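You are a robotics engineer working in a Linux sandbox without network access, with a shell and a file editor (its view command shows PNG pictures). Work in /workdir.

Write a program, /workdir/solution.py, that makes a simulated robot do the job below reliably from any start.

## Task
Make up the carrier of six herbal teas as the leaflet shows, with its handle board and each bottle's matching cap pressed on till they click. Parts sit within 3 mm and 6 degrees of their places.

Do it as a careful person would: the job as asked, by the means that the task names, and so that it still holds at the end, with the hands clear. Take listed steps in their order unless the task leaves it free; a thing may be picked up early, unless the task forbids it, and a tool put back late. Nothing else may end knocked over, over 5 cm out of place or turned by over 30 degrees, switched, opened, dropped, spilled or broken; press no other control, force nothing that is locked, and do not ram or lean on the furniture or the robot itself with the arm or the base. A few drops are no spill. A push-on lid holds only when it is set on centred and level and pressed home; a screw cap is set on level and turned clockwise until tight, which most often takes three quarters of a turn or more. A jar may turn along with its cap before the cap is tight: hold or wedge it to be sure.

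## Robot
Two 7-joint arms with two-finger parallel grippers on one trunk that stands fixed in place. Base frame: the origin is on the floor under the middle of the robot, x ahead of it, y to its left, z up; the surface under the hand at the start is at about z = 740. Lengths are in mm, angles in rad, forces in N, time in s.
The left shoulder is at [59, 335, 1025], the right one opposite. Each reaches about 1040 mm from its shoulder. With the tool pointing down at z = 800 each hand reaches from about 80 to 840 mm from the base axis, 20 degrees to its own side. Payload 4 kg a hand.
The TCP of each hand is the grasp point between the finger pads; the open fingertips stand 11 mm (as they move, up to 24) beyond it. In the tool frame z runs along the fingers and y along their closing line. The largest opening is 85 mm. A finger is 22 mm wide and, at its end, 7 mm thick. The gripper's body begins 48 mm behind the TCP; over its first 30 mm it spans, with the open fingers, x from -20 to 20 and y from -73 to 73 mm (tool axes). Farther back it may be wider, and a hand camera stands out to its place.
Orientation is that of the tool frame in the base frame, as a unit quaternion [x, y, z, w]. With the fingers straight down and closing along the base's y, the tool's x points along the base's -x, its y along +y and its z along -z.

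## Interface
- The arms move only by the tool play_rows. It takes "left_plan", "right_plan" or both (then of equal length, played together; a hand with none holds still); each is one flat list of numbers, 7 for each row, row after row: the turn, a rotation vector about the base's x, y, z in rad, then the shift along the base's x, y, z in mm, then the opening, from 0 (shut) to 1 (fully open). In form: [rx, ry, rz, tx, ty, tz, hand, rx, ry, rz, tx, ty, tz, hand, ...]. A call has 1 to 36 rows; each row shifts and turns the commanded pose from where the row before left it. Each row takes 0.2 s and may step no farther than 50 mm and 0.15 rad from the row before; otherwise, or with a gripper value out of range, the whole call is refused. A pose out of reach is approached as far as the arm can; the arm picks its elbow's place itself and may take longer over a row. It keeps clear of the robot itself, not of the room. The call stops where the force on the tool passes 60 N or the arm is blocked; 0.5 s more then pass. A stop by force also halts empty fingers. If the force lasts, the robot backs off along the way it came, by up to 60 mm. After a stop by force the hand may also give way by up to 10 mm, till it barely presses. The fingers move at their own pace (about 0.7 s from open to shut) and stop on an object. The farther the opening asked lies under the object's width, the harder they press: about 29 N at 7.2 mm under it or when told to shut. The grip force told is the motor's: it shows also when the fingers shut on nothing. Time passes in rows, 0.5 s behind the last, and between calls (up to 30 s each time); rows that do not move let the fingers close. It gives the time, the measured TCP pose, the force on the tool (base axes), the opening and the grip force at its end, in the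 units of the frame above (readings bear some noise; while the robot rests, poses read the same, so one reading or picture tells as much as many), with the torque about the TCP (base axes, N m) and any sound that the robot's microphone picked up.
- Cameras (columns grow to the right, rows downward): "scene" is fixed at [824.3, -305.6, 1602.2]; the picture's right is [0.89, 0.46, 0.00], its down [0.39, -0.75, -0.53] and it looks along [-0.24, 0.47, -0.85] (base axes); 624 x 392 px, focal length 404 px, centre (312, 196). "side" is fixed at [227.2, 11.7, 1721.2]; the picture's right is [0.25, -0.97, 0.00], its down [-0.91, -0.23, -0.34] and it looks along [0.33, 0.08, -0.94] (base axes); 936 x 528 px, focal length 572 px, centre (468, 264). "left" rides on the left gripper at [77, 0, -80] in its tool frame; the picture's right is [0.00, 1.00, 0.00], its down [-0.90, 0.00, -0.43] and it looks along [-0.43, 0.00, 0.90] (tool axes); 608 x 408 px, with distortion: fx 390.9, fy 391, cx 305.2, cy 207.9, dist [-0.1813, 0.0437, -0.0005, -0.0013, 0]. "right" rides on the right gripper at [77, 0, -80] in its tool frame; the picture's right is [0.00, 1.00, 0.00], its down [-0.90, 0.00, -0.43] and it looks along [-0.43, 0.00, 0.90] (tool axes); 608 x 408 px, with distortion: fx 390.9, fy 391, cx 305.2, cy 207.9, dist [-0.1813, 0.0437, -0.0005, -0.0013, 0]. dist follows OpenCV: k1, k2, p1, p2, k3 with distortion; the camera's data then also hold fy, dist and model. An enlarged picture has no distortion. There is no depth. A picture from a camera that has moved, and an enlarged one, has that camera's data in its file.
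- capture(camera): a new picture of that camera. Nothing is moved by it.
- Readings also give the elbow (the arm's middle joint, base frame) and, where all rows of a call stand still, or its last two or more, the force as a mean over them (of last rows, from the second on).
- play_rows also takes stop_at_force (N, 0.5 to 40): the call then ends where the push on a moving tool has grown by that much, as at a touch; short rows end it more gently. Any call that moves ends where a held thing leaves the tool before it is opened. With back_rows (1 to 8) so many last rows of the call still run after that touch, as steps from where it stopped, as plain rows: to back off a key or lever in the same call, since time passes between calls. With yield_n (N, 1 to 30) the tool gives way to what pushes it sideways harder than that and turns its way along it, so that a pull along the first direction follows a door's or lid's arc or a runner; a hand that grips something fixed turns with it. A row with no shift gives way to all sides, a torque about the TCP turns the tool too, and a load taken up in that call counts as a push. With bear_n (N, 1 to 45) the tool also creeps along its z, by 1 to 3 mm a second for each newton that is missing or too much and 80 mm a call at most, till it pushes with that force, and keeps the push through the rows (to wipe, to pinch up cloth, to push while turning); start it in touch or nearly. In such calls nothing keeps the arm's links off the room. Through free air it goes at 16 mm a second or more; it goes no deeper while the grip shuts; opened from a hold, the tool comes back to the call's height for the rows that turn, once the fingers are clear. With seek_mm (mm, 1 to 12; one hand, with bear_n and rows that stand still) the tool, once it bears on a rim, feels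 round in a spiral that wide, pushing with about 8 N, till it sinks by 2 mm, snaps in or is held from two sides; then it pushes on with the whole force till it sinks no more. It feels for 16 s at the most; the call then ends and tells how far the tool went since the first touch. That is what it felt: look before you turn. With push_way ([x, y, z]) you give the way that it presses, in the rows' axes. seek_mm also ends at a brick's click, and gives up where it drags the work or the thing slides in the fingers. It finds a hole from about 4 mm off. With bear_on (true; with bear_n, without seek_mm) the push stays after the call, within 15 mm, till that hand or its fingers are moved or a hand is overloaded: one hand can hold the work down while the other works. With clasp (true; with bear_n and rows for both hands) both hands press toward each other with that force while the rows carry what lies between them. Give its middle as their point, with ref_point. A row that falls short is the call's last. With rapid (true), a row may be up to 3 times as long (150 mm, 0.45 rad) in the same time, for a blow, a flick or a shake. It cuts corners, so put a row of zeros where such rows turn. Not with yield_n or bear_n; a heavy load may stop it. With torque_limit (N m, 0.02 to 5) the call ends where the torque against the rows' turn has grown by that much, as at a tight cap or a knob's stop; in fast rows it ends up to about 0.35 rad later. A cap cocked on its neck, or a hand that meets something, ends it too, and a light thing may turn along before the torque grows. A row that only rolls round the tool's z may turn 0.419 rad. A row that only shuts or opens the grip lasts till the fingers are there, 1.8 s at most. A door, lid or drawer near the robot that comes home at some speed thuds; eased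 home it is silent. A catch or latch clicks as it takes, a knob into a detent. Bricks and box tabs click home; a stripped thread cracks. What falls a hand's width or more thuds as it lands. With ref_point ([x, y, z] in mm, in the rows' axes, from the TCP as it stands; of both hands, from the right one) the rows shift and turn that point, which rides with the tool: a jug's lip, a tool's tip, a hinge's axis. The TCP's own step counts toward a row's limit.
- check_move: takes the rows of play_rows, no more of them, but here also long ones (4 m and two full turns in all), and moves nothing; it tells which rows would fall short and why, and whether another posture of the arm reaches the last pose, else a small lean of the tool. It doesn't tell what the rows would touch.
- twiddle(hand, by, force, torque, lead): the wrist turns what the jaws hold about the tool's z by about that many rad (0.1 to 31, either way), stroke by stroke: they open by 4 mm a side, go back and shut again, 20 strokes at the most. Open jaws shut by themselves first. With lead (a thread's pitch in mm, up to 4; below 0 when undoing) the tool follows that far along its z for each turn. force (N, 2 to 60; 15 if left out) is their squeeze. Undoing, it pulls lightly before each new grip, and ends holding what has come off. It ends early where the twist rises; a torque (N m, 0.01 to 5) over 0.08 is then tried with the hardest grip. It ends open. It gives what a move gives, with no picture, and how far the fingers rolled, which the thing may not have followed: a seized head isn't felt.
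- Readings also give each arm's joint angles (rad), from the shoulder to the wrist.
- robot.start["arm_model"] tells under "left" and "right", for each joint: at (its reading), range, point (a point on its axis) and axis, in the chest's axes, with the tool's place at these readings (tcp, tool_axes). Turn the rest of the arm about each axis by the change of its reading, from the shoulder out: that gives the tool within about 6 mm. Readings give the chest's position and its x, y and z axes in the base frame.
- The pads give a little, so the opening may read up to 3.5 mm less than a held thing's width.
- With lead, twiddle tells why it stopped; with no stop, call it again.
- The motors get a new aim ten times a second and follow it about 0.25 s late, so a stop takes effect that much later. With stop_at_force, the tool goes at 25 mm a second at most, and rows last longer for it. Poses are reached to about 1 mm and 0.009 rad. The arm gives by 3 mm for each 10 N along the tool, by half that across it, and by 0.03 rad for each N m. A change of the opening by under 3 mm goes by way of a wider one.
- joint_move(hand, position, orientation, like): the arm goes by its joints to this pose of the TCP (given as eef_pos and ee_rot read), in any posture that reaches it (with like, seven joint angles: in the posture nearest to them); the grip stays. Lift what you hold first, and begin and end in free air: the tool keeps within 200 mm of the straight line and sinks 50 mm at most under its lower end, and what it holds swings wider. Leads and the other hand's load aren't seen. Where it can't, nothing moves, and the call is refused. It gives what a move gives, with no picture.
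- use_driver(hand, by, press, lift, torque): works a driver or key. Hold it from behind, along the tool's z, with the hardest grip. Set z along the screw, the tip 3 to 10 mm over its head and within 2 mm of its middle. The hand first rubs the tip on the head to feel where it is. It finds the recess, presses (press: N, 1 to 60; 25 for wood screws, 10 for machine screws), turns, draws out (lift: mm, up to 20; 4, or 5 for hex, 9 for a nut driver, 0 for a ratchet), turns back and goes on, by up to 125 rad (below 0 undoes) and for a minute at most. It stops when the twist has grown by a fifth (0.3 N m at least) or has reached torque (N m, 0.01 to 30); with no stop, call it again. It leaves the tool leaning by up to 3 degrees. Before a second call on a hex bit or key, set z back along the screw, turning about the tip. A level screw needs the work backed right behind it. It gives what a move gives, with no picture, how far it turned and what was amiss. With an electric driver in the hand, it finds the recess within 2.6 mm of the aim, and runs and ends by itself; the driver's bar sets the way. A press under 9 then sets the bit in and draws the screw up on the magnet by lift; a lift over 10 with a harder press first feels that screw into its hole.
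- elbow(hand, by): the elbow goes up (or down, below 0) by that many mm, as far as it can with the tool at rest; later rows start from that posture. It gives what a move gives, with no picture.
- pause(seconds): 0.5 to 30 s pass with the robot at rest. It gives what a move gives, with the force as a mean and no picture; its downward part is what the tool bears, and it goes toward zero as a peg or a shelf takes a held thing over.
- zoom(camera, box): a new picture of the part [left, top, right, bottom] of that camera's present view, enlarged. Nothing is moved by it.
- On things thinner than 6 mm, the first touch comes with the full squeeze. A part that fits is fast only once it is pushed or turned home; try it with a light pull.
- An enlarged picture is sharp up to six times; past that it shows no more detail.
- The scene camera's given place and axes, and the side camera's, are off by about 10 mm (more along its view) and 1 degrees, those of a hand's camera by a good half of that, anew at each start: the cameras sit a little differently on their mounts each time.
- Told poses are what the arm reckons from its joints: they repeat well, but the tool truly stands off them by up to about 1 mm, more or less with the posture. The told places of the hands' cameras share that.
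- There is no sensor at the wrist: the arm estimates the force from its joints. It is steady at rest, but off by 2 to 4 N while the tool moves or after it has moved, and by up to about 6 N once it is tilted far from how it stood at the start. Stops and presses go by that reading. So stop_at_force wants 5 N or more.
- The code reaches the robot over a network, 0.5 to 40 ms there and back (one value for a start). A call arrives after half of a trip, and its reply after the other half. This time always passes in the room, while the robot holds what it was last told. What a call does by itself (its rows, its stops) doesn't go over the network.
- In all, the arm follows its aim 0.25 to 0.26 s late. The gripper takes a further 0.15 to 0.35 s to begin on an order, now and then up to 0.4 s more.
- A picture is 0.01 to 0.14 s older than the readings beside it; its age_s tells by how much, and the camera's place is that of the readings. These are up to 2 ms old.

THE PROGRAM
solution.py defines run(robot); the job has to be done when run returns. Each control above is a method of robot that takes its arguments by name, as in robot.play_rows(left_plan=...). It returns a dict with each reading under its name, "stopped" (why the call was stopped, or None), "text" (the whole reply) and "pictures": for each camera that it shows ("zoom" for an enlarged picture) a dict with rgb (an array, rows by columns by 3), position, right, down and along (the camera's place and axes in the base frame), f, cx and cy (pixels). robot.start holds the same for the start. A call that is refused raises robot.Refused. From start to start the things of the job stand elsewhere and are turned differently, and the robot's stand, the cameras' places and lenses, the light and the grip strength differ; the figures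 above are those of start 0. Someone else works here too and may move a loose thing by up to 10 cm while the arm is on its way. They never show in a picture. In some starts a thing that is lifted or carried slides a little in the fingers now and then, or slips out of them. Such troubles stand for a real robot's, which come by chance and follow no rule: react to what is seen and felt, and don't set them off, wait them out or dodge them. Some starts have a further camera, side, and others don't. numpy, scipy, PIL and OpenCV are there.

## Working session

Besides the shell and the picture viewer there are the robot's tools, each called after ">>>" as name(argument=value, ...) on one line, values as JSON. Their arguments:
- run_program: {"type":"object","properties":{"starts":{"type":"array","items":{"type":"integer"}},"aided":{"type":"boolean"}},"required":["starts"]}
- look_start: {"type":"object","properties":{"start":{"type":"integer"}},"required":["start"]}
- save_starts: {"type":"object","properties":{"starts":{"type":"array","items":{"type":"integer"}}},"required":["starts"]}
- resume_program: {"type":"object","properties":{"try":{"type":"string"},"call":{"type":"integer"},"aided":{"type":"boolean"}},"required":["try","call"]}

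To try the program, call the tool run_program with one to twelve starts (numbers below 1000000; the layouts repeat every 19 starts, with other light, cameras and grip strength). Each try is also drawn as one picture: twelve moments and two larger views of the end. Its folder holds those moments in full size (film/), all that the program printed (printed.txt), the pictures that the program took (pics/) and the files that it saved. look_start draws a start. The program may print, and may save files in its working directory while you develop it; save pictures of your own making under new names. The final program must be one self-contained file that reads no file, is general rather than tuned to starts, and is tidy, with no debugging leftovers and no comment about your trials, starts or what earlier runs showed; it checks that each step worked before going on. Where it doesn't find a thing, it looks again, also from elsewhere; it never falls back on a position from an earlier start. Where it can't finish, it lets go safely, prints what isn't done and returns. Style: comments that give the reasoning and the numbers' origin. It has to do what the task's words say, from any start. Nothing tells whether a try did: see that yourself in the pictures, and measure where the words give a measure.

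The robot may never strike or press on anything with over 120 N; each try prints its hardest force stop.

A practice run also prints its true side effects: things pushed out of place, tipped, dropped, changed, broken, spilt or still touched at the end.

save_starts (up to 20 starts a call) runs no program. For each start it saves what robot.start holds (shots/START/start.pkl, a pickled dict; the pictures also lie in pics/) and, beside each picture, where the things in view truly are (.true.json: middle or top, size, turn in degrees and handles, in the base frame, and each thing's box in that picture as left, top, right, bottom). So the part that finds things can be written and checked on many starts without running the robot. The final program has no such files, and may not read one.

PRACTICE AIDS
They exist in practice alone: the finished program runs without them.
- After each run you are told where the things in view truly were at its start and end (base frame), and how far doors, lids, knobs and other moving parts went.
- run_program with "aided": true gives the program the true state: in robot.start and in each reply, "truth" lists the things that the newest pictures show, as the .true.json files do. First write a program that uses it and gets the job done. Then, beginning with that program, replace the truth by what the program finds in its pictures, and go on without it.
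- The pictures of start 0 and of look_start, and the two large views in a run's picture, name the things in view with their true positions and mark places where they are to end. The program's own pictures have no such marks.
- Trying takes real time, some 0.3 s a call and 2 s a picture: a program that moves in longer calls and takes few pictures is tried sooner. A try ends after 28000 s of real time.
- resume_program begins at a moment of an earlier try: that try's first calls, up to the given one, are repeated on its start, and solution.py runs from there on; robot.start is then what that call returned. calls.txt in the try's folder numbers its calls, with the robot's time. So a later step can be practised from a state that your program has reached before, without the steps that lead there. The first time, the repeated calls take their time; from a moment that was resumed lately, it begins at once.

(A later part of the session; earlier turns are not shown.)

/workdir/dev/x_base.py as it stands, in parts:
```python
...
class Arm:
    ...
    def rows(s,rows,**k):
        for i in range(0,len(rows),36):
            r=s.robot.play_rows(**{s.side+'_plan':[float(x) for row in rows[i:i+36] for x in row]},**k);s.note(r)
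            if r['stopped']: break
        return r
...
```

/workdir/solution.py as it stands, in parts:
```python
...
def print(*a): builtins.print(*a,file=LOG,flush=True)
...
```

```bash
cd /workdir; for d in $(ls -d runs/* | tail -8); do echo == $d; python3 - $d <<'EOF'
import sys,re,numpy as np
g=None
for l in open(sys.argv[1]+'/log.txt'):
    if l.startswith('grip'): g=np.array(re.search(r'\[(.*?)\]',l).group(1).split(),float)
    elif l.startswith('carry') and 'rel' in l:
        r=np.array(re.search(r'rel \[(.*?)\]',l).group(1).split(),float)
        if np.abs(r-g).max()>1.5 or 'tilt 0' not in l: print(l.strip(),'shift',(r-g).round(1))
    elif not l.startswith('pre') and 'as much as was asked' not in l: print(l.strip()[:250])
EOF
done
```

```text
== runs/005_start1
carry tea [462. 270. 821.] tilt 1 rel [  5.1  -0.2 -74.3] w 30.5 t 67.2 shift [-0.1  0.7 -0.4]
== runs/005_start2
== runs/005_start3
carry divider [749. -35. 777.] tilt 0 rel [ 241.3 -281.4 -212.7] w 0.0 t 15.5 shift [-4.7  6.2  6.6]
carry tea [458. 212. 823.] tilt 1 rel [  3.1   1.7 -72.2] w 30.4 t 52.4 shift [-1.9  1.2  0.5]
carry cap [410. -50. 747.] tilt 0 rel [ -35.6 -237.5 -232.7] w 0.0 t 64.4 shift [ 6.1 16.2 12.8]
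carry tea [535. 173. 802.] tilt 0 rel [  66.7   -8.4 -148.4] w 0.0 t 76.1 shift [-14.3  -1.8  -1. ]
carry cap [467.  60. 747.] tilt 0 rel [  -3.5 -104.4 -181.4] w 0.0 t 88.1 shift [ 2.8 10.7 10.3]
== runs/005_start4
== runs/005_start5
carry divider [749. -35. 777.] tilt 0 rel [ 245.7 -282.3 -213.1] w 0.0 t 15.3 shift [-5.1  7.1  6.9]
carry tea [430. 224. 822.] tilt 2 rel [  2.9   0.8 -73.3] w 30.3 t 50.4 shift [-1.6  1.3  0.5]
carry cap [448. -14. 747.] tilt 0 rel [  22.4 -211.9 -231.4] w 0.0 t 62.3 shift [ 1.7 11.7 11.3]
carry tea [431. 222. 823.] tilt 2 rel [  3.8  -0.8 -73.2] w 30.0 t 76.9 shift [-1.  -0.2  0.7]
carry cap [483.  61. 747.] tilt 0 rel [  52.7 -144.8 -228.7] w 0.0 t 88.2 shift [-1.9  9.6 12.8]
== runs/005_start6
carry tea [452. 228. 822.] tilt 1 rel [  4.8   0.2 -73.2] w 30.4 t 67.0 shift [ 0.1 -0.2 -0.1]
== runs/005_start7
carry tea [439. 212. 821.] tilt 0 rel [  6.6   0.1 -74.2] w 30.0 t 103.5 shift [ 2.  -0.4 -0.2]
== runs/005_start8
!! 39.9 [ 740.4 -116.3  994.5] 0.0 ['stopped in row 1 (right hand): the held thing left the tool; the commanded pose is now the measured one']
carry handle [ 769. -119.  829.] tilt 3 rel [  27.3   -5.2 -105.6] w 0.0 t 42.0 shift [ 19.1  -5.  -20.3]
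!! 95.1 [ 760.1  173.3 1009.8] 0.0 ['heard: thud']
!! 95.8 [ 760.5  173.4 1011. ] 0.0 ['stopped in row 1 (left hand): the held thing left the tool; the commanded pose is now the measured one']
carry tea [791. 252. 765.] tilt 90 rel [  30.5   77.3 -131.1] w 0.0 t 98.3 shift [ 26.   76.1 -56.6]
```

```bash
cd /workdir; cut -c1-130 runs/005_start8/log.txt; awk '{printf "%s:%s:%s ", $1,$2,substr($4,1,1)}' runs/005_start8/calls.txt; echo; head -3 runs/005_start3/log.txt | cut -c1-200; python3 -c "
import pickle
for i in range(19):
    s=pickle.load(open(f'shots/{i}/start.pkl','rb'));print(i,s['left_joint angles'],s['left_elbow'],s['right_joint angles'][6],s['left_ee_rot'])
"
```

```text
pre   divider [749. -35. 777.] tilt 0 rel [ 4.600e+00 -1.000e-01 -1.527e+02] w 24.3 t 14.4
grip  [  5.2  -0.5 -35.1] 5.1
carry divider [750. -35. 798.] tilt 0 rel [  5.4  -0.1 -34.8] w 4.8 t 24.6
pre   handle [ 749. -115.  829.] tilt 0 rel [   7.4   -0.4 -175.4] w 25.3 t 34.6
grip  [  8.2  -0.2 -85.3] 4.8
  !! 39.9 [ 740.4 -116.3  994.5] 0.0 ['stopped in row 1 (right hand): the held thing left the tool; the commanded pose is now the 
carry handle [ 769. -119.  829.] tilt 3 rel [  27.3   -5.2 -105.6] w 0.0 t 42.0
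pre   tea [486. 240. 802.] tilt 0 rel [   4.7   -0.4 -164.1] w 50.9 t 50.4
grip  [  5.   -0.2 -73.7] 30.4
carry tea [486. 240. 821.] tilt 0 rel [  4.9   0.  -73.9] w 30.4 t 62.2
pre   cap [426. -73. 747.] tilt 0 rel [ 4.400e+00  1.000e-01 -1.823e+02] w 52.8 t 69.8
grip  [  4.3   0.  -20.1] 37.8
carry cap [426. -73. 769.] tilt 0 rel [  4.8   0.3 -19.3] w 37.8 t 80.9
pre   tea [765. 174. 802.] tilt 0 rel [   5.    -0.4 -161.6] w 51.2 t 90.1
grip  [  4.5   1.2 -74.5] 30.4
  !! 95.1 [ 760.1  173.3 1009.8] 0.0 ['heard: thud']
  !! 95.8 [ 760.5  173.4 1011. ] 0.0 ['stopped in row 1 (left hand): the held thing left the tool; the commanded pose is now the m
carry tea [791. 252. 765.] tilt 90 rel [  30.5   77.3 -131.1] w 0.0 t 98.3
pre   cap [439.  86. 747.] tilt 0 rel [   4.     0.  -183.1] w 52.5 t 105.8
grip  [  3.9   0.3 -20.1] 38.1
carry cap [439.  85. 769.] tilt 0 rel [  3.6   0.2 -18.7] w 36.8 t 117.4
1:2.6:p 2:5.7:p 3:8.2:p 4:11.4:p 5:12.1:p 6:14.4:p 7:14.5:c 8:16.2:p 9:17.4:p 10:19.1:p 11:21.4:p 12:23.5:p 13:24.6:p 14:24.7:c 15:26.4:p 16:27.5:p 17:28.6:p 18:31.3:p 19:32.2:p 20:34.6:p 21:34.6:c 22:36.1:p 23:37.5:p 24:39.2:p 25:39.9:p 26:40.6:p 27:42.0:p 28:42.0:c 29:43.3:p 30:44.6:p 31:45.8:p 32:48.3:p 33:49.0:p 34:50.4:p 35:50.5:c 36:52.0:p 37:53.6:p 38:56.2:p 39:58.3:p 40:60.4:p 41:62.2:p 42:62.2:c 43:64.3:p 44:65.4:p 45:66.5:p 46:67.3:p 47:69.8:p 48:69.8:c 49:72.2:p 50:73.3:p 51:76.0:p 52:77.5:p 53:79.0:p 54:80.9:p 55:81.0:c 56:82.9:p 57:84.0:p 58:85.2:p 59:86.8:p 60:90.1:p 61:90.1:c 62:91.7:p 63:92.8:p 64:95.1:p 65:95.8:p 66:96.5:p 67:98.3:p 68:98.3:c 69:100.0:p 70:101.4:p 71:102.5:p 72:103.2:p 73:105.8:p 74:105.9:c 75:108.2:p 76:110.0:p 77:112.8:p 78:114.1:p 79:115.4:p 80:117.4:p 81:117.4:c 82:119.5:p 83:120.8:p 84:122.0:p 
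pre   divider [749. -35. 777.] tilt 0 rel [ 248.4 -289.6 -221.2] w 24.0 t 10.5
grip  [ 246.  -287.6 -219.3] 0.0
carry divider [749. -35. 777.] tilt 0 rel [ 241.3 -281.4 -212.7] w 0.0 t 15.5
0 [-0.171, 0.321, -0.442, 1.571, 0.141, 1.281, 2.85] [186.9, 358.1, 1425.1] 2.498 [0.0, 1.0, 0.0, 0.0]
1 [-0.354, 0.389, -0.787, 1.461, 0.278, 1.405, 2.698] [203.0, 390.9, 1416.0] 2.499 [-0.001, 1.0, 0.0, 0.0]
2 [-0.565, 0.426, -1.054, 1.489, 0.37, 1.44, 2.646] [197.9, 427.8, 1410.2] 2.433 [0.0, 1.0, 0.0, 0.0]
3 [0.644, 0.559, 1.086, 1.494, -0.496, 1.388, -2.672] [247.0, 201.0, 1379.1] 2.501 [0.0, 1.0, 0.0, 0.001]
4 [-0.372, 0.503, -0.75, 1.447, 0.346, 1.328, 2.742] [242.0, 408.9, 1395.9] 2.478 [0.0, 1.0, 0.0, 0.0]
5 [0.658, 0.517, 1.096, 1.499, -0.461, 1.408, -2.681] [234.0, 207.0, 1388.0] 2.485 [0.0, 1.0, 0.0, 0.0]
6 [-0.274, 0.394, -0.682, 1.511, 0.253, 1.326, 2.71] [210.1, 379.1, 1414.8] 2.505 [0.0, 1.0, 0.0, 0.0]
7 [-0.358, 0.403, -0.745, 1.595, 0.283, 1.255, 2.705] [208.1, 392.9, 1414.1] 2.484 [0.0, 1.0, 0.0, 0.0]
8 [-0.424, 0.332, -0.719, 1.604, 0.223, 1.293, 2.808] [178.0, 390.8, 1424.1] 2.471 [-0.001, 1.0, 0.0, -0.001]
9 [-0.213, 0.26, -0.445, 1.424, 0.112, 1.48, 2.909] [161.9, 357.9, 1432.2] 2.519 [-0.002, 1.0, 0.0, 0.001]
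10 [0.792, 0.431, 1.25, 1.553, -0.41, 1.454, -2.663] [194.1, 208.0, 1405.0] 2.491 [0.0, 1.0, 0.0, 0.0]
11 [-0.332, 0.211, -0.485, 1.464, 0.098, 1.492, 2.988] [138.1, 363.0, 1437.2] 2.449 [0.0, 1.0, 0.0, 0.0]
12 [-0.134, 0.262, -0.353, 1.456, 0.091, 1.442, 2.923] [164.9, 349.9, 1431.9] 2.492 [0.0, 1.0, 0.0, 0.0]
13 [-0.607, 0.398, -1.054, 1.487, 0.344, 1.459, 2.695] [184.2, 426.9, 1414.9] 2.429 [0.002, 1.0, -0.001, -0.001]
14 [-0.173, 0.37, -0.515, 1.548, 0.187, 1.274, 2.773] [206.0, 361.9, 1417.9] 2.506 [0.0, 1.0, 0.0, -0.001]
15 [0.623, 0.497, 1.166, 1.478, -0.457, 1.463, -2.595] [232.9, 217.1, 1391.9] 2.426 [0.0, 1.0, 0.001, 0.001]
16 [-0.417, 0.312, -0.717, 1.538, 0.208, 1.368, 2.824] [172.0, 387.1, 1426.0] 2.499 [0.0, 1.0, 0.0, 0.0]
17 [-0.311, 0.25, -0.525, 1.477, 0.126, 1.449, 2.925] [154.0, 366.8, 1433.0] 2.44 [0.0, 1.0, 0.0, -0.001]
18 [-0.134, 0.309, -0.382, 1.567, 0.119, 1.29, 2.876] [183.1, 353.1, 1425.9] 2.454 [0.0, 1.0, 0.0, 0.0]
```

```bash
cd /workdir
cat dev/x_base.py > solution.py; cat >> solution.py <<'EOF'
def run(robot):
    L=Arm(robot,'left');L.grip=0
    for i in range(9):
        r=L.rows([[0,0,0,0,0,15,0]])
        c=robot.capture(camera='left');t=min([t for t in c['truth'] if 'tea' in t['name']],key=lambda t:np.hypot(t['centre'][0]-765,t['centre'][1]-174))
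        print(r['time'],L.p,L.w,r['left_grasp_force'],L.f,t['centre'],t['tilt'],(r['stopped'] or '')[:60],'thud' in r['text'])
EOF
```

```text
(no output)
```

>>> resume_program(try="005_start8", call=63, aided=true)

```text
start 8: the program ran to its end; ended at 101 s after 18 calls; force stops 0; side effects: none; picture: runs/006_start8/film.png
truly, at the start (base frame, mm): wooden bottle carrier middle [619.0, 126.0, 771.0], turned -93.0 degrees; short divider middle [749.0, -35.0, 777.0], turned 0.0 degrees; short divider middle [749.0, -75.0, 777.0], turned 0.0 degrees; yellow tea bottle middle [486.0, 240.0, 802.0], turned -45.0 degrees; yellow tea bottle middle [745.0, 408.0, 802.0], turned 48.0 degrees; red tea bottle middle [765.0, 174.0, 802.0], turned 44.0 degrees; red tea bottle middle [639.0, 400.0, 802.0], turned 30.0 degrees; green tea bottle middle [709.0, 297.0, 802.0], turned 23.0 degrees; green tea bottle middle [515.0, 334.0, 802.0], turned -7.0 degrees; handle board middle [749.0, -115.0, 829.0], turned 0.0 degrees; yellow bottle cap middle [650.0, -69.0, 747.0], turned 122.0 degrees; yellow bottle cap middle [426.0, -73.0, 747.0], turned 52.0 degrees; red bottle cap middle [426.0, 20.0, 747.0], turned 57.0 degrees; red bottle cap middle [439.0, 86.0, 747.0], turned 92.0 degrees; green bottle cap middle [517.0, -196.0, 747.0], turned 74.0 degrees; green bottle cap middle [493.0, -56.0, 747.0], turned 108.0 degrees
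truly, at the end (base frame, mm): wooden bottle carrier middle [619.0, 126.0, 771.0], turned -93.0 degrees; short divider middle [749.0, -35.0, 777.0], turned 0.0 degrees; short divider middle [749.0, -75.0, 777.0], turned 0.0 degrees; yellow tea bottle middle [486.0, 241.0, 802.0], turned -45.0 degrees; yellow tea bottle middle [745.0, 408.0, 802.0], turned 48.0 degrees; red tea bottle middle [757.0, 264.0, 765.0], turned -15.0 degrees; red tea bottle middle [639.0, 400.0, 802.0], turned 30.0 degrees; green tea bottle middle [708.0, 297.0, 802.0], turned 24.0 degrees; green tea bottle middle [515.0, 334.0, 802.0], turned -7.0 degrees; handle board middle [769.0, -114.0, 829.0], turned 0.0 degrees; yellow bottle cap middle [650.0, -69.0, 747.0], turned 122.0 degrees; yellow bottle cap middle [426.0, -73.0, 747.0], turned 39.0 degrees; red bottle cap middle [426.0, 20.0, 747.0], turned 57.0 degrees; red bottle cap middle [439.0, 86.0, 747.0], turned 92.0 degrees; green bottle cap middle [517.0, -196.0, 747.0], turned 74.0 degrees; green bottle cap middle [493.0, -56.0, 747.0], turned 108.0 degrees
93.7 [760.1 172.8 891. ] 30.4 31.6 [ 0.8  0.1 -0.8] [764.0, 173.0, 817.0] 1  False
94.6 [760.4 173.1 905.7] 30.4 31.7 [-1.   0.  -0.6] [765.0, 174.0, 831.0] 1  False
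95.4 [760.1 173.1 920.8] 30.4 31.6 [-1.3  0.1 -1.9] [764.0, 174.0, 846.0] 1  False
96.2 [760.4 173.3 936.2] 30.4 32.0 [ 0.8  0.1 -1.8] [764.0, 174.0, 862.0] 1  False
96.9 [760.6 173.2 951.8] 30.1 0.1 [ 0.5 -0.4 -0.4] [789.0, 215.0, 801.0] 42  False
98.1 [759.9 172.9 967.7] 0.0 25.7 [ 0.1 -0.3  0.3] [757.0, 264.0, 765.0] 90 stopped in row 1 (left hand): the held thing left the tool;  False
98.9 [760.  172.9 982.3] 0.0 25.3 [-0.4 -0.5 -0.2] [757.0, 264.0, 765.0] 90  False
99.7 [759.7 172.9 996.9] 0.0 25.4 [-0.8 -1.3 -0.3] [757.0, 264.0, 765.0] 90  False
100.6 [ 759.9  172.9 1012.2] 0.0 25.6 [-1.7 -1.  -0.4] [757.0, 264.0, 765.0] 90  False
```

```bash
cd /workdir
ls runs dev
```

```text
dev:
aided1.py
mont.py
rect.py
x_base.py

runs:
002_start0
003_start0
004_start0
005_start1
005_start2
005_start3
005_start4
005_start5
005_start6
005_start7
005_start8
006_start8
```

```bash
cd /workdir; df -h . | tail -1; mkdir -p dev/src; cat > dev/src/10_motion.py <<'EOF'


# ---------------------------------------------------------------- the arms

def tool(yaw, tilt):
    """Tool axes (columns): fingers down, camera on the far side, turned by yaw
    about the vertical, the wrist leaning back by tilt about the closing line."""
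    return (Rot.from_euler('z', yaw, degrees=True) * Rot.from_euler('y', -tilt, degrees=True)
            * Rot.from_euler('x', 180, degrees=True)).as_matrix()


def rotvec(R):
    return Rot.from_matrix(R).as_rotvec()


def turn(vector):
    return Rot.from_rotvec(vector).as_matrix()


class Hand:
    """One arm. Rows move the commanded pose, which the robot keeps from call to
    call and follows with a small chance error. So that pose is kept here too:
    steering by the readings would only add one chance error to the next."""

    def __init__(self, robot, side):
        self.robot, self.side = robot, side
        self.read(robot.start)
        self.aim, self.aim_rot = self.pos.copy(), self.rot.copy()
        self.ask = self.opening
        self.clicked = False

    def read(self, reply):
        s = self.side
        self.pos = np.array(reply[s + '_eef_pos'], float)
        self.rot = Rot.from_quat(reply[s + '_ee_rot']).as_matrix()
        self.force = np.array(reply[s + '_force'], float)
        self.opening = float(reply[s + '_opening'])
        self.joints = reply[s + '_joint angles']
        self.stopped = reply.get('stopped')

    def play(self, steps, **options):
        """Plays (turn, shift) rows; True if they all ran."""
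        for k in range(0, len(steps), 36):
            part = steps[k:k + 36]
            grip = min(1.0, self.ask / 85.0)
            plan = [float(v) for spin, shift in part for v in (*spin, *shift, grip)]
            reply = self.robot.play_rows(**{self.side + '_plan': plan}, **options)
            self.read(reply)
            self.clicked |= any(line.startswith('heard') and ('snap' in line or 'click' in line)
                                for line in reply['text'].splitlines())
            if self.stopped:
                # After a touch the aim stays on the rows' line, else it is the reading.
                way = sum(np.asarray(shift, float) for _, shift in part)
                if 'line' in self.stopped and np.any(way) and not any(np.any(s) for s, _ in part):
                    self.aim = self.aim + way * ((self.pos - self.aim) @ way) / (way @ way)
                else:
                    self.aim, self.aim_rot = self.pos.copy(), self.rot.copy()
                return False
            for spin, shift in part:
                self.aim = self.aim + shift
                self.aim_rot = turn(spin) @ self.aim_rot
        return True

    def steps_to(self, start, start_rot, goal, goal_rot, pace):
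        """Rows along a straight line, eased at both ends; the limits are 50 mm and 0.15 rad."""
        shift, spin = goal - start, rotvec(goal_rot @ start_rot.T)
        rows = max(np.linalg.norm(shift) / pace, np.linalg.norm(spin) / (pace * 0.003))
        share = np.ones(int(np.ceil(rows + 1.0)) if rows > 0.4 else 1)
        if len(share) > 2:
            share[[0, -1]] = 0.5
        return [(spin * s, shift * s) for s in share / share.sum()]

    def go(self, *poses, opening=None, pace=45.0, **options):
        """Goes through free air by straight legs; a pose is a place or (place, axes)."""
        if opening is not None:
            self.ask = opening
        steps, at, at_rot = [], self.aim, self.aim_rot
        for pose in poses:
            goal, goal_rot = pose if isinstance(pose, tuple) else (pose, at_rot)
            goal = np.asarray(goal, float)
            steps += self.steps_to(at, at_rot, goal, goal_rot, pace)
            at, at_rot = goal, goal_rot
        if not self.play(steps, **options):
            return False
        if np.linalg.norm(self.pos - at) > 3.0 or np.linalg.norm(rotvec(self.rot @ at_rot.T)) > 0.03:
            self.aim, self.aim_rot = self.pos.copy(), self.rot.copy()
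            return False
        # Readings are taken in lightly, so that the kept aim cannot drift off.
        self.aim = self.aim + 0.1 * (self.pos - self.aim)
        self.aim_rot = turn(0.1 * rotvec(self.rot @ self.aim_rot.T)) @ self.aim_rot
        return True

    def feel(self, shift, force, pace):
        """Moves by shift, pace mm a row, until a touch; True if it touched."""
        n = max(1, int(np.ceil(np.linalg.norm(shift) / pace)))
        return not self.play([(np.zeros(3), np.asarray(shift, float) / n)] * n, stop_at_force=force)

    def grip(self, opening):
        self.ask = opening
        self.play([(np.zeros(3), np.zeros(3))] * 2)
EOF
cat > dev/recorder.py <<'EOF'


# ---- development only: records every call
import pickle as _pk, builtins as _bi, traceback as _tb
_LOG = open('log.txt', 'w')
class _Rec:
    def __init__(s, robot):
        s._r = robot; s.Refused = robot.Refused; s.start = robot.start; s.f = open('rec.pkl', 'wb'); s.n = 0; s._dump('start', {}, robot.start)
    def _dump(s, name, k, r):
        q = dict(r)
        if 'pictures' in q: q['pictures'] = {c: {a: b for a, b in p.items() if a != 'rgb'} for c, p in r['pictures'].items()}
        _pk.dump((s.n, name, k, q), s.f); s.f.flush()
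    def __getattr__(s, name):
        def call(**k):
            s.n += 1
            try: r = getattr(s._r, name)(**k)
            except s.Refused as e:
                s._dump(name, k, {'refused': str(e)}); raise
            s._dump(name, k, r); return r
        return call
_run = run
_REC = None
def dbg(*a): _bi.print(f'[{_REC.n if _REC else 0}]', *a, file=_LOG, flush=True)
def print(*a):
    dbg('PRINT', *a); _bi.print(*a)
def run(robot):
    global _REC
    np.set_printoptions(precision=2, suppress=True, linewidth=200)
    _REC = _Rec(robot)
    try: _run(_REC)
    except Exception:
        dbg(_tb.format_exc()); raise
EOF
(echo "import numpy as np
from scipy.spatial.transform import Rotation as Rot"; cat dev/src/10_motion.py; cat <<'EOF'
UP=np.array([0,0,1.])
def camat(P,yaw,tilt):
    R=tool(yaw,tilt);return (np.array(P,float)-R@np.array([77,0,-80.]),R)
def run(robot):
    L,R=Hand(robot,'left'),Hand(robot,'right')
    def shot(h): robot.capture(camera=h.side)
    def go(h,*p,**k):
        ok=h.go(*p,**k)
        dbg(h.side,ok,h.pos-h.aim,h.joints)
    s=1 if R.joints[6]>0 else -1
    go(R,([480,-220,1030],tool(90*s,5)));shot(R)
    go(R,camat([560,-100,1120],0,15));shot(R)
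    go(R,camat([700,-100,1150],0,25));shot(R)
    go(R,camat([700,-250,1100],45,35));shot(R)
    go(R,([480,-380,1030],tool(0,15)))
    s=-1 if L.joints[6]>0 else 1
    go(L,([480,150,1030],tool(90*s,5)));shot(L)
    for P in ([500,310,1150],[700,310,1150],[700,80,1150],[700,-100,1150],[500,-60,1150]):
        go(L,camat(P,0,25));shot(L)
    go(L,camat([560,100,1100],0,8));shot(L)
    robot.capture(camera='scene')
    T=robot.start['truth']
    def get(n): return [np.array(t['centre']) for t in T if n in t['name']]
    c=get('carrier')[0];go(L,camat([c[0],c[1],1030],0,25));shot(L)
    for b in get('tea')[1::3]:
        go(L,([b[0]-4,min(b[1],390),985],tool(0,14)),opening=50);shot(L)
    go(L,([500,100,985],tool(0,14)))
    for b in get('cap')[1::4]:
        if b[0]>620: continue
        go(L,([b[0]-4,b[1],985],tool(0,12)),([b[0]-4,b[1],870],tool(0,12)),opening=52);shot(L);go(L,[b[0]-4,b[1],985])
    go(L,([743,-20,975],tool(0,25)),opening=24);shot(L)
    go(L,([743,-20,880],tool(0,25)),opening=24);shot(L)
    go(L,[743,-20,975],[500,250,1000])
    go(R,([738,-115,985],tool(0,42)),opening=24);shot(R)
    go(R,([738,-170,985],tool(0,42)),opening=24);shot(R)
EOF
cat dev/recorder.py) > solution.py; cp solution.py dev/collect1.py
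```

```text
/dev/vda        252G  1.7G   80G   3% /
```

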